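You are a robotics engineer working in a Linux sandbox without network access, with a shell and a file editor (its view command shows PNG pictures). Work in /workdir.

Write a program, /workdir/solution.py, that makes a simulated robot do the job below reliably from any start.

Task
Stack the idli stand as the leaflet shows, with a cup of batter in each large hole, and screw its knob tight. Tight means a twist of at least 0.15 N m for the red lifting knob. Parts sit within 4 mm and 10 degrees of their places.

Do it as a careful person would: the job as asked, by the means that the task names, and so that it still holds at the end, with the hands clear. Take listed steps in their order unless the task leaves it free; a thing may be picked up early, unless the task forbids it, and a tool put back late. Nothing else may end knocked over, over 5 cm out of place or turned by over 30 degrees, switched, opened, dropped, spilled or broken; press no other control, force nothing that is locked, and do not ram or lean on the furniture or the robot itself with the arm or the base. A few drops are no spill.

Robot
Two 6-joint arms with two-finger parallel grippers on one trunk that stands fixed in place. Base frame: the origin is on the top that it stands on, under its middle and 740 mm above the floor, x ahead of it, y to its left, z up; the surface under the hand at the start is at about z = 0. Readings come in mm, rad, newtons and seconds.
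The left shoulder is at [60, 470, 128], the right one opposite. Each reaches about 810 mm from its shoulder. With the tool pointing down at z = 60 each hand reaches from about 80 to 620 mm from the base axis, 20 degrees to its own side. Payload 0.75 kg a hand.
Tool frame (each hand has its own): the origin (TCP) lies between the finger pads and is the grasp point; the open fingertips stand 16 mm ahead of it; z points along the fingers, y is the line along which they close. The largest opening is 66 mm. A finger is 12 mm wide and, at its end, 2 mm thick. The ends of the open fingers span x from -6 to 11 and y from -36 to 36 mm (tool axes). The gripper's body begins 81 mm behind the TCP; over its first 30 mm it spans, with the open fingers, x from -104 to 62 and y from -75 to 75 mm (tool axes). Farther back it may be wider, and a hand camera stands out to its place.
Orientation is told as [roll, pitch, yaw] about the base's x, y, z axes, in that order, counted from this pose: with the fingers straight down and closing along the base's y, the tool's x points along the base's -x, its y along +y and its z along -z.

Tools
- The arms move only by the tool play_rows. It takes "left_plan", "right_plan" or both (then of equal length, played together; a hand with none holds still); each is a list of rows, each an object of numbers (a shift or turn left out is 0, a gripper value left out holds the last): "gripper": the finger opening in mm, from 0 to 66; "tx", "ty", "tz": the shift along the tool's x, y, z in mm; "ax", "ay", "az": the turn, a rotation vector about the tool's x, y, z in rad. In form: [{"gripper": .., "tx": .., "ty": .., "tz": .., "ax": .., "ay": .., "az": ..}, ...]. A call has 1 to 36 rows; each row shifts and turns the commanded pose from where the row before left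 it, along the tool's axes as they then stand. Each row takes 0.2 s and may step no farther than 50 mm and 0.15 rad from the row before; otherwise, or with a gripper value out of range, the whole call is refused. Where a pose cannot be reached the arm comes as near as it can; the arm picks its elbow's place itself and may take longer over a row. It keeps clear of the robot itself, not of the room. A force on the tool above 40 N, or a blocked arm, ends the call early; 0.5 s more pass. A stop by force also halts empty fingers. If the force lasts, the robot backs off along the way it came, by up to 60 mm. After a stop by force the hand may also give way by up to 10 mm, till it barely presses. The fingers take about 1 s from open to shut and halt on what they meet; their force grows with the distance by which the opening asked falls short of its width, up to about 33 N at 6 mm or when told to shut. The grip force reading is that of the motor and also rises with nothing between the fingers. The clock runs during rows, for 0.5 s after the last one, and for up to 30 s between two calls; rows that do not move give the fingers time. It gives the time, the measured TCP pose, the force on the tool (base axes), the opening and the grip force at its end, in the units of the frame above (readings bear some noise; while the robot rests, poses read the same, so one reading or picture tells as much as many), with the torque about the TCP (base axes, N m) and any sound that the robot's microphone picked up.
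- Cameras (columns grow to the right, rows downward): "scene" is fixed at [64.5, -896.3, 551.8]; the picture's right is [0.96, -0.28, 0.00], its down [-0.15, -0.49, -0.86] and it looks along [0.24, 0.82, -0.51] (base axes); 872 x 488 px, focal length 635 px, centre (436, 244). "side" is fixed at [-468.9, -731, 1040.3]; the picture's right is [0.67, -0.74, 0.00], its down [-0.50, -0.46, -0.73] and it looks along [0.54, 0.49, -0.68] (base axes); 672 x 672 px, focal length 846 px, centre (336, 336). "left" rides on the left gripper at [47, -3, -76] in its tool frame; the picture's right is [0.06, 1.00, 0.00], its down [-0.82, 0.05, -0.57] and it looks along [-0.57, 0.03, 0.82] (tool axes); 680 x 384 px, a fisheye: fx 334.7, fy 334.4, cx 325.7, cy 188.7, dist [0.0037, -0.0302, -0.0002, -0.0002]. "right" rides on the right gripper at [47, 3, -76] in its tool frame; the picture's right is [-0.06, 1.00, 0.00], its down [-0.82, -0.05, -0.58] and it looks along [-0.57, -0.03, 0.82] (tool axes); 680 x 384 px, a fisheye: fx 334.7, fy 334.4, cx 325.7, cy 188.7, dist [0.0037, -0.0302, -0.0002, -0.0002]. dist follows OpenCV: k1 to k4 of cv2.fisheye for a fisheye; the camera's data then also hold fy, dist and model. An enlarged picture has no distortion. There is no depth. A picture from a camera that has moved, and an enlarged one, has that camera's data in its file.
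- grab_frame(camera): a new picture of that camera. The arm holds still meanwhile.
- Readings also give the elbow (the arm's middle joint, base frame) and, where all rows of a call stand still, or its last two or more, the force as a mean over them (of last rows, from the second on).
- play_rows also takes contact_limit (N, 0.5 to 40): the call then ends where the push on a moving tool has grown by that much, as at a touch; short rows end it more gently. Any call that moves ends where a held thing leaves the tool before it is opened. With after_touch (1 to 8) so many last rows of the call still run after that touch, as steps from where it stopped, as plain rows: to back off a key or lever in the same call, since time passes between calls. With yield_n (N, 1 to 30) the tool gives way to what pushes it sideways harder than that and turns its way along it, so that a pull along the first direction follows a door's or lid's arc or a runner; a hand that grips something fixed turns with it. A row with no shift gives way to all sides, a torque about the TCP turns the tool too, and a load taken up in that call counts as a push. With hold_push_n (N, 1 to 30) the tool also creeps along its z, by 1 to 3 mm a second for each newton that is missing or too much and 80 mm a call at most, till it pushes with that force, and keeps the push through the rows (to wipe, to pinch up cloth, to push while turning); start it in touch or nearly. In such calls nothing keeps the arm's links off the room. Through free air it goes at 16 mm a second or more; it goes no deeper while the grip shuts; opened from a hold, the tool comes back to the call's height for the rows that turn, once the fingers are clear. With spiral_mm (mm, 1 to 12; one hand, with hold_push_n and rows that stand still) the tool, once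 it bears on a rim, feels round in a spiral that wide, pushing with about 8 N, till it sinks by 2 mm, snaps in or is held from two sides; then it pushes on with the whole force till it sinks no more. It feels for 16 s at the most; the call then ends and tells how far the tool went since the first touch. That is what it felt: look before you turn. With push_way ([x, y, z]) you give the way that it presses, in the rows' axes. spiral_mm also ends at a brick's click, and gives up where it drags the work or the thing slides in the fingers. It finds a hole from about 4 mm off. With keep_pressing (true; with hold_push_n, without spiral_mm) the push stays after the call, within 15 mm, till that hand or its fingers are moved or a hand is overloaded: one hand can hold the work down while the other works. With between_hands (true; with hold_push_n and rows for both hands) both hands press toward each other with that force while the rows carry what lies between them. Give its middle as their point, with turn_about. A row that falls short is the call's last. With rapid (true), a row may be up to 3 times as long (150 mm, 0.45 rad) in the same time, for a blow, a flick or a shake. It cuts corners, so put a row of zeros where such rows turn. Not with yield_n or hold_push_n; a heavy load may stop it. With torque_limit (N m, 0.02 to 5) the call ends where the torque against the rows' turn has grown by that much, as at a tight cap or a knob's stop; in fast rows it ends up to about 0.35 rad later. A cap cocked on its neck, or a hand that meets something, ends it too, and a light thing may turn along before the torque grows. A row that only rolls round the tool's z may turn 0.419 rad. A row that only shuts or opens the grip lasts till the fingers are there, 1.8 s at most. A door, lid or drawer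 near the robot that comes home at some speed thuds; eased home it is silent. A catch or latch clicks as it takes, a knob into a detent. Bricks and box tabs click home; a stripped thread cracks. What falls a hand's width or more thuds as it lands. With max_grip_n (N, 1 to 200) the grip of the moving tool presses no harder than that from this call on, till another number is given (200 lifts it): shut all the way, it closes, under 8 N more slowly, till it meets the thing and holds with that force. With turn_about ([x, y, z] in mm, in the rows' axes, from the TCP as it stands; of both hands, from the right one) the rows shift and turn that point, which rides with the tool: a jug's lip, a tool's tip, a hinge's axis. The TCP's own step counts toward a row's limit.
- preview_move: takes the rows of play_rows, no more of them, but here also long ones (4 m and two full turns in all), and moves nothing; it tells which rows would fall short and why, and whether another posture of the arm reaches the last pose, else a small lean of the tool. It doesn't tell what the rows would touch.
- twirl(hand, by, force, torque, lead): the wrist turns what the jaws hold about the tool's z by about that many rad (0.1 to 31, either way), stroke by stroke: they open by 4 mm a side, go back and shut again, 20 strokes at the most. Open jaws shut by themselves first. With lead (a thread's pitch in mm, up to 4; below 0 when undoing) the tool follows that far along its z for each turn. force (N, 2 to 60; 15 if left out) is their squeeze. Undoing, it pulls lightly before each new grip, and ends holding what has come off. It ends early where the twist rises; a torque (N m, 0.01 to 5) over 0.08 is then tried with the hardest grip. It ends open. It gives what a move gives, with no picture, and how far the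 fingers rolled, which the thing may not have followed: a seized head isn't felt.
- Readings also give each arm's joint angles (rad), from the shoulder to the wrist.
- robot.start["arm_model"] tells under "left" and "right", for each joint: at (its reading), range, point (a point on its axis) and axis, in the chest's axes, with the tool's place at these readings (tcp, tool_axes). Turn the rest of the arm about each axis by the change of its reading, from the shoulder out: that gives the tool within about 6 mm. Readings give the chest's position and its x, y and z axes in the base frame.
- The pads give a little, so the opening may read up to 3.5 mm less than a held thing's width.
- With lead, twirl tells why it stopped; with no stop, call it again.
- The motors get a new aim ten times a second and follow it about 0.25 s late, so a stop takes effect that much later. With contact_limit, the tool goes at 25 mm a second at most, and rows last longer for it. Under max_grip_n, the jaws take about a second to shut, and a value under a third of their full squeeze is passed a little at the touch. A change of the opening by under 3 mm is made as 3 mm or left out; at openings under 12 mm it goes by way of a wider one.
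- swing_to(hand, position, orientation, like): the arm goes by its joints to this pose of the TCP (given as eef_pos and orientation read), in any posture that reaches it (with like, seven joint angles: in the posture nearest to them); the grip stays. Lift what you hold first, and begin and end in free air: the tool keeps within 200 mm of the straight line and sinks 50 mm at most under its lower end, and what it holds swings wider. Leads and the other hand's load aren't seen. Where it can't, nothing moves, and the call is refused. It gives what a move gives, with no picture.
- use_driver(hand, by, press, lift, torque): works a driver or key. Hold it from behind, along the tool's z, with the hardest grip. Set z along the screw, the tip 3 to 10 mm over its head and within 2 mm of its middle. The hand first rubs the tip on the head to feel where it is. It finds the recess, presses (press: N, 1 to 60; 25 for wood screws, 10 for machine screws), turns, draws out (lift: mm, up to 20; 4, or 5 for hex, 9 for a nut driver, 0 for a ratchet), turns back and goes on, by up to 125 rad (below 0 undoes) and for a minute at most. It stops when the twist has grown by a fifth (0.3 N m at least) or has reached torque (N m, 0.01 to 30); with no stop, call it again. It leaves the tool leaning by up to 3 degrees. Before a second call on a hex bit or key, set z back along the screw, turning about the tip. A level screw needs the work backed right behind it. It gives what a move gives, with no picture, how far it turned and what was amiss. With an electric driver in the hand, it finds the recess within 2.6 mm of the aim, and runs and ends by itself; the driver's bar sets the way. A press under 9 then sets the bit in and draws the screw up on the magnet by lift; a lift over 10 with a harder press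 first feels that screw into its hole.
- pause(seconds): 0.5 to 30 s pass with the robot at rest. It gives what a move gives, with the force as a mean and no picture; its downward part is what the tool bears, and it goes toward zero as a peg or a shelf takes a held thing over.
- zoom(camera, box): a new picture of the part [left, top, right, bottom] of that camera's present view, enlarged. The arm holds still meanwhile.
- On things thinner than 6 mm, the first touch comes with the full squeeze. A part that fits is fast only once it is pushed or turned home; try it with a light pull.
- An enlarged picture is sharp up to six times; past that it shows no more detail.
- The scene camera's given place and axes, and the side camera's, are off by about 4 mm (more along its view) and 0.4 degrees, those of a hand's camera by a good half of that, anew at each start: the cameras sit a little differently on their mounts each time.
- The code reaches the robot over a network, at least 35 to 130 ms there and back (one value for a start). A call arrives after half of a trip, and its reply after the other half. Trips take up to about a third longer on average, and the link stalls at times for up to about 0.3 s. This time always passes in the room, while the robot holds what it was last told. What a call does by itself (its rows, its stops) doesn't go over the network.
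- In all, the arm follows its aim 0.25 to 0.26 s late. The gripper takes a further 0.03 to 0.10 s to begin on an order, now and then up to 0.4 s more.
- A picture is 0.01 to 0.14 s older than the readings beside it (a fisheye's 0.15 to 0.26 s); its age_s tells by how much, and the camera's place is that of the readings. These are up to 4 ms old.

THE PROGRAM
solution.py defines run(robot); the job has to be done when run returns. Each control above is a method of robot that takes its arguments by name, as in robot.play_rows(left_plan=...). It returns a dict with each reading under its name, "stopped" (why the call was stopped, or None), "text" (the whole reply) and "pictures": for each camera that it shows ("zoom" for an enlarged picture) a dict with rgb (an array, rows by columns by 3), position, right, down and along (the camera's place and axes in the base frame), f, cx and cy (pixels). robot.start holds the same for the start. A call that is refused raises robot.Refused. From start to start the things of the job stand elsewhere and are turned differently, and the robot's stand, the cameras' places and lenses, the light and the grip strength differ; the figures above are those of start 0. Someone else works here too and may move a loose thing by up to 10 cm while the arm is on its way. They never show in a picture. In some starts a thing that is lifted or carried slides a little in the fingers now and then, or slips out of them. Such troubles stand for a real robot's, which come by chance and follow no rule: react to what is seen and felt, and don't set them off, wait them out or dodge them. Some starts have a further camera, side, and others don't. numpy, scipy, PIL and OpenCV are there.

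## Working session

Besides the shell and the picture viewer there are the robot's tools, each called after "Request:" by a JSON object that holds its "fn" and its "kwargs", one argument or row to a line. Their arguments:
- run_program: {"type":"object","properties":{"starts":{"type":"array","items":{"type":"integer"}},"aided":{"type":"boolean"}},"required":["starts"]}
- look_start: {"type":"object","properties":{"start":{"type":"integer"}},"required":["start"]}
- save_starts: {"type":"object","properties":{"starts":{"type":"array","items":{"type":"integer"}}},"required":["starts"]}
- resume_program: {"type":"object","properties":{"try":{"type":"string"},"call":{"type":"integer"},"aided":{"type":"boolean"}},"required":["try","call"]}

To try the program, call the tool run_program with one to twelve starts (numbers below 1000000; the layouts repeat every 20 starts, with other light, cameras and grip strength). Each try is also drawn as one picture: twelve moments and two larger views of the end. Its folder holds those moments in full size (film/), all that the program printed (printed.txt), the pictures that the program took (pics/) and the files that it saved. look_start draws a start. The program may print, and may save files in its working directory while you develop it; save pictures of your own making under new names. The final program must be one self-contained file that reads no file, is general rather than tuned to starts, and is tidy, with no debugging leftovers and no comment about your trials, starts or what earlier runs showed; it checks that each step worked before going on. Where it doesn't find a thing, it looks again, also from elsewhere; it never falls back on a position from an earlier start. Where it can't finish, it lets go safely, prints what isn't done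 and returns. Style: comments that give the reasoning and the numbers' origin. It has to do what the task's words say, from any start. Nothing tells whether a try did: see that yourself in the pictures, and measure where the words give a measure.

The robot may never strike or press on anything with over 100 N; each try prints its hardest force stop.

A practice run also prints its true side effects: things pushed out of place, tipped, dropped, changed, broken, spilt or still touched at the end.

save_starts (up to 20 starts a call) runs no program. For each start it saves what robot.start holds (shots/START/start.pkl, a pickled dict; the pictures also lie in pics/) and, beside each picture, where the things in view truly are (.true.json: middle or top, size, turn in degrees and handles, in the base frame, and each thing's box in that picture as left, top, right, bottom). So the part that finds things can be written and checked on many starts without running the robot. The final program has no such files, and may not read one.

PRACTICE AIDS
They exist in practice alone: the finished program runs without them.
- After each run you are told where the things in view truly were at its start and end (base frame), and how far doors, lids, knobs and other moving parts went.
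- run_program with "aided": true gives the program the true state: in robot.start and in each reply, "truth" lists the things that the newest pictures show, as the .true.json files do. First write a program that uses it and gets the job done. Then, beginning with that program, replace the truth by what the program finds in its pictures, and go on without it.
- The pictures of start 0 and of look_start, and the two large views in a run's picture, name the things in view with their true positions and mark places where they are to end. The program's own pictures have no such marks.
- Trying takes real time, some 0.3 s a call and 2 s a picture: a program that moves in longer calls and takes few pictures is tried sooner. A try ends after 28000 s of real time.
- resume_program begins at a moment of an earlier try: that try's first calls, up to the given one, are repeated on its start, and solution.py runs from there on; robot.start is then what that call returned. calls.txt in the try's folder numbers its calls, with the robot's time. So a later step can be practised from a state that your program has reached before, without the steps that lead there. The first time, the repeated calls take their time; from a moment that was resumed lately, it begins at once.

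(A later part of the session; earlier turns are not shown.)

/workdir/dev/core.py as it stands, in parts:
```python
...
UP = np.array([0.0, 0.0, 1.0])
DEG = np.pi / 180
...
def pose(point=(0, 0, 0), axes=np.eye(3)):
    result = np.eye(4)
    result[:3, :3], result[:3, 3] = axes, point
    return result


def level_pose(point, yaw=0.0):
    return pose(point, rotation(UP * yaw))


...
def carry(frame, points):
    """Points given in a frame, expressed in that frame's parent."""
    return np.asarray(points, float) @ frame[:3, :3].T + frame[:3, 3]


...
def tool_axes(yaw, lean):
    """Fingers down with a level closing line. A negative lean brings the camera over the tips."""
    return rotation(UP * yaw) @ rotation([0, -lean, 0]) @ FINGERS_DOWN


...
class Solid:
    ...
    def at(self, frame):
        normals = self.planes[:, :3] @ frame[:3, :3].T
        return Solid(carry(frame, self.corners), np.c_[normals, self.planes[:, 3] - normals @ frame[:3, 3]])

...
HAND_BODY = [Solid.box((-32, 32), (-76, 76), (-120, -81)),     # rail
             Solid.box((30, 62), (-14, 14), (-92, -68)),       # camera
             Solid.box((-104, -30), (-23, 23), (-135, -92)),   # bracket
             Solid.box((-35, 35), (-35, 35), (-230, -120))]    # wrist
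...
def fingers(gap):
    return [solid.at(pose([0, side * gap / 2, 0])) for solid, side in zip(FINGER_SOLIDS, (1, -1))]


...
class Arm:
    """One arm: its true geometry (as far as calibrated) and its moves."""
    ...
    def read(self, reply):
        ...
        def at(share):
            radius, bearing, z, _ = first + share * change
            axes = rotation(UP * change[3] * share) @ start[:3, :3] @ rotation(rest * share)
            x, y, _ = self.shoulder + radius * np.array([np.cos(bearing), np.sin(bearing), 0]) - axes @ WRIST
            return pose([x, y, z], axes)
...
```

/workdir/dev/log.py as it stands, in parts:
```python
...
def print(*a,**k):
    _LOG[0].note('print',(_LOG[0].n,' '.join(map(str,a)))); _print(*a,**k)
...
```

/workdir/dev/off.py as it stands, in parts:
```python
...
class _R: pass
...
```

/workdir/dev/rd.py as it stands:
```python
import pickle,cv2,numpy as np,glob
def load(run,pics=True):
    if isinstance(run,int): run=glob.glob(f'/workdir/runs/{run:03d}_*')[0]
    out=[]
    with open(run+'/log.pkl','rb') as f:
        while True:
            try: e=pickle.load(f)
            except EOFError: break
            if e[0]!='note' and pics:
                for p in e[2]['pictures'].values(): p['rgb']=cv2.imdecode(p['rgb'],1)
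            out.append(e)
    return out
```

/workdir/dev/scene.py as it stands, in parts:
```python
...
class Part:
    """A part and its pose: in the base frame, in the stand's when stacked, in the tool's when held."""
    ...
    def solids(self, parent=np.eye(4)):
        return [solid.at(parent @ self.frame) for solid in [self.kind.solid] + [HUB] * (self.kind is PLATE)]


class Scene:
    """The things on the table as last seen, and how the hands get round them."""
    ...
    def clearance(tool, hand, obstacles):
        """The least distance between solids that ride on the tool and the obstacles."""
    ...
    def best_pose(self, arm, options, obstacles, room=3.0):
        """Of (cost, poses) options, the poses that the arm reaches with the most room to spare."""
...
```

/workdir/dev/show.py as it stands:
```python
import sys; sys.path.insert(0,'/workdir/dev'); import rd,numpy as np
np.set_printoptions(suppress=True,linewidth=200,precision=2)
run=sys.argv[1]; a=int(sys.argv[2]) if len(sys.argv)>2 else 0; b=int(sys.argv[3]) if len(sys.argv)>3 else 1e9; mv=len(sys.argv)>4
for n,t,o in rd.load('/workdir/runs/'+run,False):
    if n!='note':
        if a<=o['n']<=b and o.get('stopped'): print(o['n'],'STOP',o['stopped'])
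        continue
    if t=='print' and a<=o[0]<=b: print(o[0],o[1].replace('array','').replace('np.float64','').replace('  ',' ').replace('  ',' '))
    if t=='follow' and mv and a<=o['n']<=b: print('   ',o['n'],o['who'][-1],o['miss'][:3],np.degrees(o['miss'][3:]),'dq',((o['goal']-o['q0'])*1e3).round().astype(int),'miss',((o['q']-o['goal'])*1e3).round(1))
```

View /workdir/start0/pics/000_scene.png

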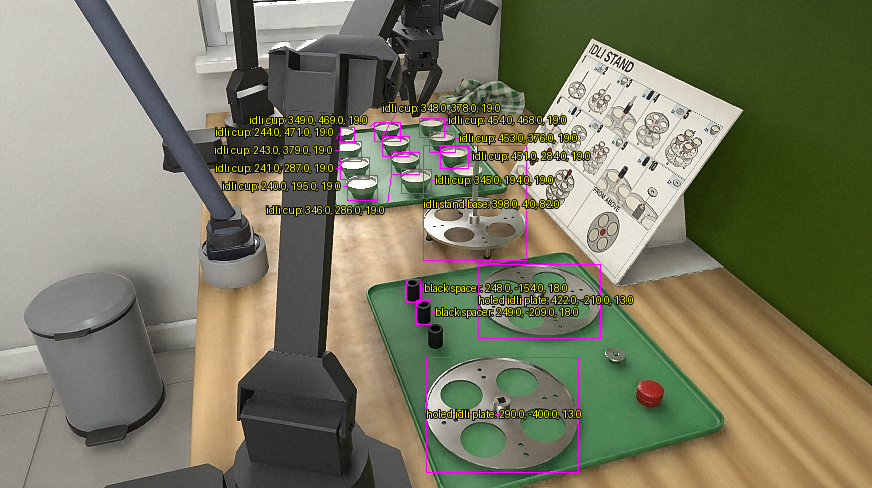

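```bash
cd /workdir && python3 - <<'E'
import json,glob
for s in range(20):
    seen={}
    for f in glob.glob(f'shots/{s}/pics/*.true.json')+glob.glob(f'shots/{s}/*.true.json'):
        d=json.load(open(f))
        if s==0 and not seen: print(str(d)[:600])
        L=d if isinstance(d,list) else d.get('things',d)
        for t in L:
            n=t.get('name'); 
            if 'tray' in n or 'base' in n: seen[(n,tuple(t.get('middle',t.get('top'))))]=t
    print(s,[(k[0][:12],k[1],v.get('size'),v.get('turn')) for k,v in seen.items()])
E
```

```text
{'time_s': 0.0, 'things': [{'name': 'idli stand base', 'centre': [398.0, 4.0, 82.0], 'size': [176.0, 176.0, 164.0], 'yaw': -93.0, 'tilt': 0, 'foot_top_z': [0.0, 164.0], 'box': [306, 268, 390, 358]}, {'name': 'idli cup', 'centre': [244.0, 471.0, 19.0], 'size': [58.0, 58.0, 30.0], 'yaw': -91.0, 'tilt': 0, 'foot_top_z': [4.0, 34.0], 'box': [109, 244, 139, 270]}, {'name': 'idli cup', 'centre': [243.0, 379.0, 19.0], 'size': [58.0, 58.0, 30.0], 'yaw': -91.0, 'tilt': 0, 'foot_top_z': [4.0, 34.0], 'box': [138, 263, 169, 290]}, {'name': 'idli cup', 'centre': [241.0, 287.0, 19.0], 'size': [58.0, 58.0, 3Traceback (most recent call last):
  File "<stdin>", line 10, in <module>
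TypeError: 'NoneType' object is not iterable
```

```bash
cd /workdir && cat dev/t2.py; ls runs; python3 dev/show.py 009_start0 | cut -c1-170 | head -120
```

```text
import sys,time,json,glob,pickle; sys.path.insert(0,'/workdir/dev')
exec(open('/workdir/dev/core.py').read()); exec(open('/workdir/dev/parts.py').read())
import rd
np.set_printoptions(suppress=True,linewidth=200,precision=2)
exec(open('/workdir/dev/t1.py').read().split("class Fake")[1].split("if __name__")[0].join(["class Fake",""]).replace("HOLES=","_H=").replace("for c in HOLES","for c in _H"))
def calibrated(st):
    arms,P=pics(f'/workdir/runs/005_start{st}')
    try:
        e=pickle.load(open(f'/workdir/dev/cal{st}.pkl','rb'))
        for h in arms: arms[h].errors=e[h]
        return arms,P
    except FileNotFoundError: pass
    cal=Calibration(list(arms.values())); marks=[]
    for p in P:
        c=p.camera; ctr=c[:3,3]+c[:3,2]*250
        for g in PLATE.candidates(p,14,ctr,300)[:4]:
            s=p.fit(PLATE.outline,g,[20,20,15,.08,.08,.1],7)
            if s and s.match>.8 and s.cover>.4:
                w=s.in_base; m=[m for m in marks if np.hypot(*(m.point-w[:3,3])[:2])<80]
                if not m: m=[Mark([*w[:2,3],14],yaw_of(w),10)]; marks+=m
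                cal.add(s,m[0]); cal.solve(3)
    marks.sort(key=lambda m:-m.point[2])
    for m,z in zip(marks,(24,7,7)): m.height=z; m.height_spread=.2
    cal.solve(5); pickle.dump({h:a.errors for h,a in arms.items()},open(f'/workdir/dev/cal{st}.pkl','wb'))
    return arms,P
if __name__=='__main__':
  for st in range(3):
    arms,P=calibrated(st)
    for kind in (CUP,SPACER,WASHER,KNOB):
        found=[]; t=time.time()
        for i,p in enumerate(P):
            c=p.camera; ctr=c[:3,3]+c[:3,2]*250
            found+=[(s.at_height(kind.rest),s.match,i) for s in kind.find(p,kind.rest,ctr,220)]
        cl=[]
        for f in sorted(found,key=lambda f:-f[1]):
            for c in cl:
                if np.linalg.norm(c[0][0]-f[0])<5: c.append(f); break
            else: cl.append([f])
        print(st,kind.name,round(time.time()-t,1))
        for c in sorted(cl,key=lambda c:-len(c))[12 if kind is CUP else 0:16 if kind is CUP else 5]:
            X=np.array([f[0] for f in c]); print('   ',len(c),np.median(X,0)[:2],X.std(0)[:2],np.percentile([f[1] for f in c],[0,25,50,100]))
def crop(p,kind,frame,size=150,extra=(),raw=False):
    f=inverse(p.camera)@frame; X=carry(f,kind.outline(inverse(f)[:3,3])[:,:3]); c=p.project(f[:3,3][None])[0]
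    r=max(12,2.2*kind.radius*p.focal[0]/np.linalg.norm(f[:3,3])) if kind.radius<20 else 1.5*kind.radius*p.focal[0]/np.linalg.norm(f[:3,3]); sc=size/(2*r)
    M=np.array([[sc,0,size/2-sc*c[0]],[0,sc,size/2-sc*c[1]]]); im=cv2.warpAffine(p.rgb[:,:,::-1],M,(size,size),flags=cv2.INTER_CUBIC)
    if not raw:
      for Y,col in [(X,(0,255,255))]+[(carry(inverse(p.camera),e),(255,0,255)) for e in extra]:
        for u in p.project(Y): cv2.circle(im,tuple(np.round((M@np.r_[u,1])*8).astype(int)),5,col,-1,cv2.LINE_AA,3)
    return im
def sheet(ims,cols,name='/workdir/pics/m.png'):
    ims=ims+[ims[0]*0]*(-len(ims)%cols); cv2.imwrite(name,np.vstack([np.hstack(ims[i:i+cols]) for i in range(0,len(ims),cols)]))
002_start0
003_start0
004_start0
005_start0
005_start1
005_start2
006_start0
007_start0
008_start0
009_start0
010_start0
011_start0
012_start0
013_start0
014_start0
014_start3
68 down [ 1.149 -0.111 1.641 0.002 -0.001 -0.005]
116 CUP [ 36.06 -36.06 0. ] -18.0 -0.0 0.0
118 cup seen 0.771 0.771 [-0.115 0.175 -0.003 0.  0. -0. ]
122 gap 57.5 9.5 [-0.629 0.755 -1.925 0.001 0.004 0.002]
124 held ((0.8648648648648649), (0.6666666666666666), ([ 0.052, -0.358, -0.03 , 0.003, -0.008, -0. ]))
128 held ((0.8108108108108109), (0.625), ([ 0.428, 1.15 , -0.432, -0.072, 0.005, 0.001]))
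128 stand ((0.6632653061224489), (0.1766304347826087), ([ 0.023, 0.479, 0.221, 0.001, 0. , -0.006]))
136 down [ 0.041 0.348 0.836 0.003 0.006 -0.001]
140 seated ((0.9166666666666666), (0.9166666666666666), ([ 0.899, 0.414, 0.021, -0.021, 0.106, -0. ]))
140 CUP [-36.06 -36.06 0. ] -24.0 -150.0 0.0
143 cup seen 0.792 0.792 [ 0.154 0.4 -0.003 0.  0. -0. ]
155 gap 57.5 9.8 [ 0.408 0.609 -0.796 0.006 0.006 -0.006]
157 held ((0.918918918918919), (0.7083333333333334), ([ 0.005, -0.407, 0.089, 0.001, -0.001, 0. ]))
162 held ((0.918918918918919), (0.7083333333333334), ([ 0.002, -0.049, -0.241, 0.006, 0.003, 0. ]))
162 stand ((0.8142857142857143), (0.15489130434782608), ([-0.4 , -0.169, -0.082, 0. , 0. , 0.001]))
177 down [ 0.678 -0.018 0.207 0.002 0.009 0.005]
181 seated ((0.8541666666666666), (0.8541666666666666), ([-0.5 , -2.919, 2.422, 0.034, -0.133, 0. ]))
181 CUP [36.06 36.06 0. ] -29.0 48.0 0.0
186 cup seen 0.75 0.75 [ 0.634 -0.517 -0.003 0. -0. -0. ]
193 gap 57.5 9.2 [-0.786 0.52 0.911 -0.002 0.005 -0.004]
195 held ((0.8888888888888888), (0.6666666666666666), ([ 0.657, 2.057, 0.303, 0.01 , -0.003, -0. ]))
199 held ((0.9459459459459459), (0.7291666666666666), ([ 0.282, -0.18 , -0.448, -0.002, -0. , -0. ]))
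199 stand ((0.8795180722891566), (0.1983695652173913), ([-0.649, -0.898, -0.037, 0. , 0. , 0.015]))
212 down [-1.336 1.327 -0.412 0.005 0.005 0.001]
216 seated ((0.8333333333333334), (0.8333333333333334), ([-1.272, 1.498, -0.755, 0.176, 0.084, -0. ]))
216 CUP [-36.06 36.06 0. ] -29.0 132.0 0.0
218 cup seen 0.689 0.646 [ 0.5 -0.261 0.001 -0.  0.  0. ]
230 gap 56.1 10.6 [-2.624 -0.174 -0.309 -0.002 0.008 0. ]
232 held ((0.8888888888888888), (0.6666666666666666), ([-1.556, 0.098, 0.294, -0.001, 0.009, 0. ]))
237 held ((0.8333333333333334), (0.625), ([-0.423, 0.571, 1.882, 0.005, -0.002, 0. ]))
237 stand ((0.8214285714285714), (0.0625), ([-1.669, 2.104, 0.16 , -0. , 0. , 0. ]))
243 down [ 0.716 -0.312 0.84 -0.005 -0.003 -0. ]
247 seated ((0.7916666666666666), (0.7916666666666666), ([-2.569, -2.282, -0.284, 0.157, -0.023, -0. ]))
249 THREAD spacer 180.0 26.0
251 spacer seen 0.893 0.893 [-0.043 -0.495 -0.007 0. -0.  0. ]
258 gap 18.4 18.5 [-0.169 -1.438 0.915 0.005 -0.001 0.002]
260 held ((0.8888888888888888), (0.6428571428571429), ([ 1.227, -1.019, -0.112, 0.001, 0.001, -0. ]))
264 held ((0.9012345679012346), (0.6517857142857143), ([-0.015, 0.033, -0.151, -0. , -0.002, 0. ]))
264 stand ((0.7727272727272727), (0.18478260869565216), ([-0.025, 0.086, -0.066, 0. , 0. , 0.017]))
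281 over [ 0.344 0.564 0.125 0.004 -0.003 0.008]
283 through [ 1.354 2.01 1.785 0.004 -0.006 0.005]
285 down [ 0.519 -0.542 -0.069 -0.001 0.002 -0.004]
289 stand ((0.6827586206896552), (0.26902173913043476), ([-0.483, -2.982, -0.012, -0. , -0. , 0.002]))
290 THREAD plate 180.0 10.0
292 plate seen 0.893 0.543 [-0.39 -0.531 -0.157 0.003 -0.006 0.001]
299 gap 18.4 33.0 [-0.313 -1.361 0.095 0.005 0.004 -0.01 ]
301 held ((0.8230088495575221), (0.25271739130434784), ([ 0.297, -0.396, -0.141, 0.011, 0.003, -0.003]))
304 held ((0.8584070796460177), (0.26358695652173914), ([-0.004, -0.009, 0.247, 0.008, -0.001, -0.003]))
326 over [-0.915 -0.198 -1.323 -0.007 -0.  0.003]
328 through [ 0.635 1.69 -0.779 0.004 -0.002 0.006]
333 down [ 0.308 0.583 0.828 0.007 0. -0.004]
337 stand ((0.8411214953271028), (0.7336956521739131), ([ 0.064, -1.047, -0.464, 0. , 0. , -0.002]))
340 CUP [ 36.06 -36.06 0. ] -10.0 -6.0 0.0
342 cup seen 0.833 0.833 [ 0.046 -0.096 -0.005 -0.  0. -0. ]
348 gap 57.5 9.9 [ 3.045 -0.399 0.081 -0.003 -0.016 -0.003]
350 held ((0.918918918918919), (0.7083333333333334), ([ 1.799, -1.402, 1.284, -0.005, 0.032, 0. ]))
353 held ((0.8333333333333334), (0.625), ([ 1.427, 0.592, 0.153, -0.035, 0.046, -0. ]))
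353 stand ((0.6923076923076923), (0.12228260869565218), ([ 0.484, 0.407, -0.012, -0. , 0. , 0.001]))
362 down [ 0.265 -0.149 0.198 -0.004 -0.001 0.003]
366 seated ((0.9166666666666666), (0.9166666666666666), ([ 1.071, -1.44 , -5.566, 0.042, 0.063, 0. ]))
366 CUP [-36.06 -36.06 0. ] -29.0 -156.0 0.0
369 cup seen 0.729 0.729 [ 0.784 -0.216 -0.002 -0. -0. -0. ]
374 gap 56.4 10.5 [ 0.486 -0.329 -0.077 -0.002 0.002 -0.002]
376 held ((0.8888888888888888), (0.6666666666666666), ([ 1.672, -0.603, 0.354, -0.004, -0.008, 0. ]))
382 held ((0.8378378378378378), (0.6458333333333334), ([-0.144, 0.15 , -0.154, 0.002, 0.001, -0. ]))
382 stand ((0.6417910447761194), (0.11684782608695653), ([-1.087, 1.906, -0.134, -0. , 0. , -0.016]))
398 down [ 2.029 -1.613 2.354 -0.014 0.005 -0.002]
402 seated ((0.8125), (0.8125), ([ 1.826, -2.849, -1.959, -0.055, 0.172, 0. ]))
402 CUP [36.06 36.06 0. ] -29.0 48.0 0.0
405 cup seen 0.812 0.812 [ 0.239 -0.85 -0.003 -0.  0. -0. ]
416 gap 56.8 9.8 [-0.472 0.543 0.58 0.011 -0.002 0.005]
418 held ((0.8378378378378378), (0.6458333333333334), ([ 1.454, 2.3 , 0.713, 0.011, -0.008, -0. ]))
422 held ((0.8918918918918919), (0.6875), ([ 1.015, -0.243, -0.209, -0.003, -0.001, -0. ]))
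422 stand ((0.6746987951807228), (0.15217391304347827), ([-0.63 , -1.075, 0.26 , 0. , 0. , 0.024]))
438 down [ 0.268 0.603 -0.241 -0.003 0.007 0.006]
442 seated ((0.7708333333333334), (0.7708333333333334), ([-0.775, 1.11 , -0.953, 0.008, 0. , 0. ]))
442 CUP [-36.06 36.06 0. ] -29.0 132.0 0.0
444 cup seen 0.771 0.771 [-0.144 -0.664 -0.004 0. -0. -0. ]
456 gap 56.8 10.0 [ 4.697 0.935 1.671 -0.003 -0.006 0.013]
458 held ((0.7027027027027027), (0.5416666666666666), ([ 3.321, -0.79 , 1.256, -0.007, -0.016, 0. ]))
462 held ((0.7777777777777778), (0.5833333333333334), ([ 0.266, 1.26 , -0.387, 0.008, 0. , -0. ]))
462 stand ((0.8181818181818182), (0.07336956521739131), ([ 1.078, -0.236, -0.033, -0. , 0. , -0.014]))
472 down [ 0.109 0.025 -0.529 0.003 -0.006 -0.009]
476 seated ((0.7708333333333334), (0.7708333333333334), ([-1.08 , -2.295, 1.682, 0.161, -0.029, 0. ]))
478 THREAD spacer 180.0 1.0
480 spacer seen 0.893 0.893 [-0.11 -0.35 -0.007 -0. -0.  0. ]
485 gap 18.7 18.1 [ 0.016 -0.292 -0.627 0.001 0.017 -0.007]
487 held ((0.9146341463414634), (0.6696428571428571), ([ 0.885, -0.294, -0.295, 0. , 0.003, -0. ]))
490 held ((0.8536585365853658), (0.625), ([-0.078, -0.004, -0.174, -0.001, -0.006, 0. ]))
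490 stand ((0.9175257731958762), (0.2418478260869565), ([ 0.224, -0.585, 0.147, 0. , -0. , 0.041]))
512 over [ 1.384 -0.489 -0.161 0. -0.002 0.006]
514 through [ 0.088 1.768 -2.436 -0.002 -0.  0.005]
515 down [ 0.093 0.64 0.856 0.007 -0.003 -0.001]
519 stand ((0.8359375), (0.2907608695652174), ([-0.144, -0.003, -0.255, 0. , -0. , 0.004]))
520 THREAD plate 180.0 1.0
522 plate seen 0.905 0.543 [-0.359 -0.366 -0.314 0.014 -0.003 0.001]
526 gap 18.4 33.1 [-0.933 -0.102 0.723 -0.  0.002 -0.003]
528 held ((0.9210526315789473), (0.28532608695652173), ([ 0.014, -0.006, -1.361, 0.021, 0.029, -0.002]))
531 held ((0.8070175438596491), (0.25), ([-0.162, 0.071, -0.122, -0.01 , -0.003, 0. ]))
538 over [ 0.216 0. -0.047 0.004 -0. -0.003]
540 through [ 0.272 1.056 -0.486 0.002 -0.009 0.007]
542 down [0.125 0.686 0.038 0.004 0.002 0. ]
546 stand ((0.7626459143968871), (0.532608695652174), ([-0.037, -0.981, 0.081, -0. , -0.001, -0.035]))
549 CUP [ 36.06 -36.06 0. ] -29.0 144.0 0.0
551 cup seen 0.783 0.75 [ 0.59 -0.179 -0.  0.  0.  0. ]
563 gap 57.5 9.6 [ 3.153 0.811 -0.02 -0.006 -0.011 0.009]
565 held ((0.868421052631579), (0.6875), ([ 0.309, -0.355, 1.175, -0.002, -0. , 0. ]))
569 held ((0.7894736842105263), (0.625), ([ 0.077, 0.145, -0.226, 0. , -0.001, -0. ]))
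569 stand ((0.575), (0.1875), ([ 0.384, -0.15 , 0.094, -0. , 0. , 0.006]))
582 down [ 0.135 1.679 -0.511 0.004 0.001 0.001]
586 seated ((0.8125), (0.8125), ([-0.761, -0.859, -3.259, -0.002, 0. , 0. ]))
586 CUP [-36.06 -36.06 0. ] -29.0 180.0 0.0
589 cup seen 0.0 0.0 [ 0. 0. -0. 0. 0. 0.]
595 gap 0.0 26.1 [-1.424 -2.725 -1.166 -0.016 0.013 -0.012]
597 held ((0.0), (0.0), ([ 0., 0., -0., 0., -0., -0.]))
601 held ((0.2222222222222222), (0.08333333333333333), ([ 1.103, -1.247, 0.369, -0.007, -0.006, 0. ]))
601 stand ((0.6666666666666666), (0.20652173913043478), ([-0.06 , 0.822, 0.243, 0. , 0. , -0.044]))
615 down [ 0.461 -0.745 0.346 0. -0.001 0.002]
619 seated ((0.25), (0.25), ([ 0.382, -3.193, -1.001, -0.017, -0.005, 0. ]))
619 CUP [36.06 36.06 0. ] -29.0 48.0 0.0
```

```bash
cd /workdir && python3 - <<'E'
import json,glob
for s in range(20):
    seen={}
    for f in glob.glob(f'shots/{s}/pics/*.true.json')+glob.glob(f'shots/{s}/*.true.json'):
        for t in json.load(open(f))['things']:
            seen[(t['name'],tuple(t['centre']))]=t
    if s==0: print(sorted({k[0] for k in seen}))
    print(s,[(k[0][:12],k[1][:2],v['size'][:2],v['yaw']) for k,v in seen.items() if 'tray' in k[0] or 'base' in k[0]])
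E
cat > dev/t4.py <<'E'
exec(open('/workdir/dev/off.py').read())
r=_R(); r.start=pickle.load(open('/workdir/shots/0/start.pkl','rb'))
L=Arm(r,'left')
def grip_pose(point,yaw,lean):
    axes=tool_axes(yaw,lean); return pose(point-axes@[2.5+5.5*np.clip(lean/(29*DEG),-1,1),0,16],axes)
sc=Scene([L])
for X,Y in ((230,-30),(230,-10),(230,15),(205,-30),(205,-10),(205,15),(205,45)):
  for YAW in (-12,0,15,30):
    sc.stand=level_pose((X,Y,24),YAW*DEG); out=[]
    for tier in (0,2):
        sc.stacked=[Part(PLATE,level_pose((0,0,TIER*tier)))]
        done=[]
        for h in sorted(HOLES, key=lambda hole: -np.linalg.norm(carry(sc.stand, hole) - L.shoulder)):
            others=[Part(CUP,level_pose(o+[0,0,TIER*tier+12])) for o in done]; done.append(h)
            obs=[s for o in others for s in o.solids(sc.stand)]+[POST.at(sc.stand),HUB.at(sc.stand@sc.stacked[0].frame)]+ROBOT_FEET
            pt=carry(sc.stand,h+[0,0,TIER*tier+2.8])
            opts=[((lean+29)/12,[grip_pose(pt+UP*z,yaw*DEG,lean*DEG) for z in (0,36)]) for yaw in range(0,360,6) for lean in (-29,-24,-18,-10,0,12)]
            p=sc.best_pose(L,opts,obs,2)
            out.append('   --   ' if p is None else '%4.1f/%3d'%(min(sc.clearance(t,HAND_BODY+fingers(66),obs) for t in p),np.degrees(np.arcsin(-p[0][2,0])).round()))
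    print(X,Y,'%3d'%YAW,' '.join(out))
E
time python3 dev/t4.py
```

```text
['black spacer', 'holed idli plate', 'idli cup', 'idli stand base']
0 [('idli stand b', (398.0, 4.0), [176.0, 176.0], -93.0)]
1 [('idli stand b', (384.0, 9.0), [176.0, 176.0], -92.0)]
2 [('idli stand b', (407.0, 6.0), [176.0, 176.0], -96.0)]
3 [('idli stand b', (396.0, 3.0), [176.0, 176.0], -95.0)]
4 [('idli stand b', (372.0, 42.0), [176.0, 176.0], -91.0)]
5 [('idli stand b', (382.0, 0.0), [176.0, 176.0], -90.0)]
6 [('idli stand b', (369.0, 3.0), [176.0, 176.0], -95.0)]
7 [('idli stand b', (364.0, -20.0), [176.0, 176.0], -83.0)]
8 [('idli stand b', (400.0, 6.0), [176.0, 176.0], -92.0)]
9 [('idli stand b', (372.0, 10.0), [176.0, 176.0], -88.0)]
10 [('idli stand b', (372.0, -5.0), [176.0, 176.0], -89.0)]
11 [('idli stand b', (397.0, -3.0), [176.0, 176.0], -92.0)]
12 [('idli stand b', (359.0, 0.0), [176.0, 176.0], -98.0)]
13 [('idli stand b', (394.0, -52.0), [176.0, 176.0], -84.0)]
14 [('idli stand b', (407.0, -50.0), [176.0, 176.0], -97.0)]
15 [('idli stand b', (396.0, -3.0), [176.0, 176.0], -90.0)]
16 [('idli stand b', (393.0, -41.0), [176.0, 176.0], -84.0)]
17 [('idli stand b', (375.0, -2.0), [176.0, 176.0], -90.0)]
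18 [('idli stand b', (404.0, -8.0), [176.0, 176.0], -81.0)]
19 [('idli stand b', (382.0, 50.0), [176.0, 176.0], -90.0)]
230 -30 -12    --    16.6/-29 18.8/-29 13.1/-29 14.0/-29 15.0/-29 18.8/-29 13.1/-29
230 -30   0  3.8/-29 16.4/-29 18.8/-29 13.1/-29 18.1/-29 15.0/-29 18.8/-29 13.1/-29
230 -30  15 14.1/-18 15.6/-29 16.5/-29 11.6/-24 22.9/-29 14.4/-18 16.5/-29 12.6/-29
230 -30  30  7.8/-18 15.0/-29 15.2/-24 13.1/-29 17.0/-29 13.9/-24 23.4/-29 13.1/-29
230 -10 -12  4.5/  0 16.2/-24 18.8/-29 13.1/-29 14.0/-29 15.0/-29 18.8/-29 13.1/-29
230 -10   0 12.6/-10 17.3/-29 18.8/-29 13.1/-29 18.1/-29 15.0/-29 18.8/-29 13.1/-29
230 -10  15 14.1/-18 15.6/-29 16.5/-29 12.0/-24 22.9/-29 14.4/-18 16.5/-29 12.6/-29
230 -10  30 16.1/-18 15.0/-29 15.0/-29 13.1/-29 17.0/-29 13.9/-24 23.4/-29 13.1/-29
230 15 -12 16.1/-18 15.1/-24 18.8/-29 10.3/-29 14.0/-29 15.0/-29 18.8/-29 10.3/-29
230 15   0 16.1/-18 15.1/-29 18.8/-29 13.1/-29 18.1/-29 15.0/-29 18.8/-29 13.1/-29
230 15  15 13.8/-29 15.4/-29 16.5/-29 11.7/-29 22.9/-29 14.4/-18 16.5/-29 12.6/-29
230 15  30 16.1/-18 16.4/-29 14.5/-24 13.1/-29 17.0/-29 15.0/-29 23.4/-29 13.1/-29
205 -30 -12  2.4/-29  7.4/-18 18.8/-29 13.1/-29 14.0/-29 15.0/-29 18.8/-29 13.1/-29
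205 -30   0  8.6/-10 12.1/-24 18.8/-29  9.1/-18 18.1/-29 15.0/-29 18.8/-29 13.1/-29
205 -30  15 13.8/-29 15.3/-29 16.5/-29  6.7/-18 19.3/-29 14.4/-18 16.5/-29 12.6/-29
205 -30  30  7.9/-24 15.0/-29  7.9/-10 13.1/-29 17.0/-29 13.9/-24 23.4/-29 13.1/-29
205 -10 -12 12.6/-10  9.2/-18 18.8/-29 13.1/-29 14.0/-29 15.0/-29 18.8/-29 13.1/-29
205 -10   0 16.1/-18  8.1/-24 18.8/-29  8.9/-24 18.1/-29 15.0/-29 18.8/-29 13.1/-29
205 -10  15 13.8/-29 14.3/-24 16.5/-29  8.6/-18 19.3/-29 14.4/-18 16.5/-29 12.6/-29
205 -10  30 16.1/-18 15.0/-29  7.2/-10 13.1/-29 17.0/-29 15.0/-29 23.4/-29 13.1/-29
205 15 -12 16.1/-18  8.0/-18 18.8/-29 13.1/-29 14.0/-29 15.0/-29 18.8/-29 13.1/-29
205 15   0 16.1/-18  9.2/-18 18.8/-29 13.1/-29 18.1/-29 15.0/-29 18.8/-29 13.1/-29
205 15  15 15.2/-29 15.8/-24 16.5/-29  9.0/-18 22.9/-29 15.9/-29 16.5/-29 12.6/-29
205 15  30 16.1/-18 20.7/-29 11.8/-29 13.1/-29 17.0/-29 17.6/-29 23.4/-29 13.1/-29
205 45 -12 16.1/-18  7.9/-18 18.8/-29 13.1/-29 14.0/-29 15.0/-29 18.8/-29 13.1/-29
205 45   0 15.0/-29  9.2/-18 18.8/-29 13.1/-29 18.1/-29 15.0/-29 18.8/-29 13.1/-29
205 45  15 17.6/-29 12.9/-24 16.5/-29 11.3/-29 15.9/-29 15.9/-29 16.5/-29 12.6/-29
205 45  30 15.0/-29 22.1/-29 16.4/-29 13.1/-29 17.0/-29 23.2/-29 23.4/-29 13.1/-29
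real	0m32.863s
user	0m32.961s
sys	0m0.040s
```

```bash
cd /workdir && cut -c1-900 runs/013_start0/printed.txt | tail -22; python3 dev/show.py 009_start0 | cut -c1-170 | tail -42
```

```text
spiral 8 1408.3 [226.6   9.3 180.8] [0.9, -10.3, 6.2] [-0.04, -0.06, 0.01] 28.6 -2.4 None
0.0, 0.974, -0.024, 1.663, -2.4]
right_elbow: [125.9, -278.0, 357.0]
right joints allow a turn about the tool's z of: [5.411, -0.524]
the right tool went since the first touch: [-0.8, 2.1, -4.2]
chest position: [-0.1, 0.1, 128.1]
chest axes: [[1.0, 0.0, 0.0001], [0.0, 1.0, 0.0], [-0.0001, 0.0, 1.0]]
turn0.1 11 1420.5 [225.4   9.  179.1] [1.1, -5.2, 10.5] [0.03, -0.14, 0.11] 28.6 2.34 None
turn1.1 22 1442.3 [225.9   5.6 178.8] [-1.4, -8.1, 0.4] [0.08, 0.04, 0.08] 28.2 2.33 None
turn2.1 32 1461.2 [226.    3.5 176.7] [0.9, 2.4, 0.0] [-0.04, 0.09, 0.09] 28.2 2.32 None
turn3.1 42 1481.7 [226.4   0.6 173.9] [1.4, 2.4, 4.0] [-0.16, 0.19, 0.12] 28.2 2.32 None
turn4.1 52 1502.9 [226.8   0.8 170.1] [3.5, 10.9, 5.3] [-0.1, 0.22, 0.09] 28.2 2.32 None
turn5.1 62 1523.5 [226.9  -3.3 165.6] [2.2, 4.4, 6.3] [-0.2, 0.23, 0.1] 26.5 2.32 None
turn6.1 72 1543.1 [225.9  -3.9 163.4] [1.9, 4.3, 0.4] [-0.09, 0.23, 0.07] 25.8 2.32 None
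turn7.1 82 1563.0 [225.6  -6.6 159.7] [1.0, -3.0, 0.8] [-0.06, 0.19, 0.11] 25.2 2.32 None
turn8.0 91 1575.6 [225.2  -7.1 159. ] [1.1, 2.1, 1.4] [-0.1, -0.06, -0.21] 25.2 -1.94 stopped in row 5 (right hand): the torque grew by the amount asked; the commanded pose is now the measured one
tight 102 1587.1 [225.3  -7.1 159. ] [1.9, 1.7, -0.1] [0.04, 0.21, 0.27] 25.2 -1.88 None
tight 110 1599.4 [225.8  -7.1 159.3] [3.9, 7.2, 3.9] [-0.09, 0.19, 0.32] 25.2 -1.65 None
[(np.float64(-1.945), 0.04), (np.float64(-1.943), 0.14), (np.float64(-1.927), 0.16), (np.float64(-1.919), 0.17), (np.float64(-1.911), 0.25), (np.float64(-1.905), 0.26), (np.float64(-1.897), 0.31), (np.float64(-1.881), 0.27), (np.float64(-1.845), 0.29), (np.float64(-1.805), 0.33), (np.float64(-1.768), 0.33), (np.float64(-1.73), 0.35), (np.float64(-1.69), 0.33), (np.float64(-1.648), 0.32)]
open 114 1603.1 [225.6  -7.6 159.3] [0.2, 0.4, 0.5] [-0.03, 0.0, 0.0] 66.0 -1.65 None
795 STOP the force on the tool changed by as much as was asked; the commanded pose is now the measured one
795 clock: 1417.9
left_eef_pos: [249.3, 424.5, 238.0]
left_orientation: [0.002, -0.01, 0.01]
left_contact_force: [0.4, -0.2, -0.1]
left_moment: [-0.05, 0.0, 0.0]
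left_finger_gap: 66.0
left_grasp_force: 0.0
left_joint angles: [0.239, -0.552, 0.0, 2.046, -0.003, 1.637, 0.25]
left_elbow: [-43.0, 495.0, 415.2]
right_eef_pos: [230.0, 0.9, 209.9]
right_orientation: [0.007, -0.075, -1.825]
right_contact_forc
795 twirl [ 0.328 -3.296 28.661 -0.015 -0.027 -3.083] the force on the tool changed by as much as was asked; the commanded pose is now the measured one
796 STOP the jaws are shut, and hold nothing
796 clock: 1422.1
left_eef_pos: [249.3, 424.5, 238.0]
left_orientation: [0.002, -0.01, 0.01]
left_contact_force: [-0.1, 0.6, -0.2]
left_mean force: [-0.13, -0.09, -0.08]
left_moment: [0.04, 0.01, 0.01]
left_finger_gap: 66.0
left_grasp_force: 0.0
left_joint angles: [0.239, -0.552, 0.0, 2.046, -0.003, 1.637, 0.25]
left_elbow: [-43.0, 495.0, 415.2]
right_eef_pos: [230.0, 0.1, 207.6]
right_orientation: [0
796 twirl [ 0.313 -4.071 26.381 -0.016 -0.019 -3.084] the jaws are shut, and hold nothing
797 STOP the jaws are shut, and hold nothing
797 clock: 1424.2
left_eef_pos: [249.3, 424.5, 238.0]
left_orientation: [0.002, -0.01, 0.01]
left_contact_force: [0.2, -0.3, -0.5]
left_mean force: [-0.19, 0.12, -0.12]
left_moment: [-0.02, -0.02, 0.03]
left_finger_gap: 66.0
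left_grasp_force: 0.1
left_joint angles: [0.239, -0.552, 0.0, 2.046, -0.003, 1.637, 0.25]
left_elbow: [-43.0, 495.0, 415.2]
right_eef_pos: [230.0, -0.1, 207.9]
right_orientation: 
797 twirl [ 0.317 -4.273 26.679 -0.016 -0.019 -3.084] the jaws are shut, and hold nothing
```

```bash
cd /workdir && python3 dev/t5.py 2>&1 | cut -c1-150 | grep -v -E 'fetch|measure'
```

```text
265 [-0.01 -1.73  0.39] [np.float64(0.73), np.float64(0.46), np.float64(0.19), np.float64(0.41)] 0.45
290 [0.39 0.31 0.22] [np.float64(0.85), np.float64(0.29), np.float64(0.34), np.float64(0.23)] 0.48
305 [0.03 0.35 0.37] [np.float64(0.75), np.float64(0.22), np.float64(0.34), np.float64(0.27)] 0.43
338 [ 0.24 -0.54  0.4 ] [np.float64(0.83), np.float64(0.23), np.float64(0.26), np.float64(0.17)] 0.47
491 [ 0.13 -0.75 -2.36] [np.float64(0.66), np.float64(0.33), np.float64(0.39), np.float64(0.24)] 0.4
520 [ 0.16 -0.75 -1.15] [np.float64(0.8), np.float64(0.19), np.float64(0.25), np.float64(0.16)] 0.47
532 [ 0.26 -0.69 -1.43] [np.float64(0.82), np.float64(0.16), np.float64(0.25), np.float64(0.25)] 0.44
547 [ 0.18 -0.2  -1.38] [np.float64(0.75), np.float64(0.08), np.float64(0.36), np.float64(0.3)] 0.44
703 [-0.36 -0.37  5.83] [np.float64(0.7), np.float64(0.25), np.float64(0.31), np.float64(0.28)] 0.42
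732 [ 0.22 -0.43  6.48] [np.float64(0.83), np.float64(0.4), np.float64(0.2), np.float64(0.41)] 0.43
748 [-0.29 -0.16  6.32] [np.float64(0.73), np.float64(0.21), np.float64(0.29), np.float64(0.28)] 0.42
764 [-0.18  0.84  0.  ] [np.float64(0.93), np.float64(0.2), np.float64(0.18), np.float64(0.16)] 0.25
```

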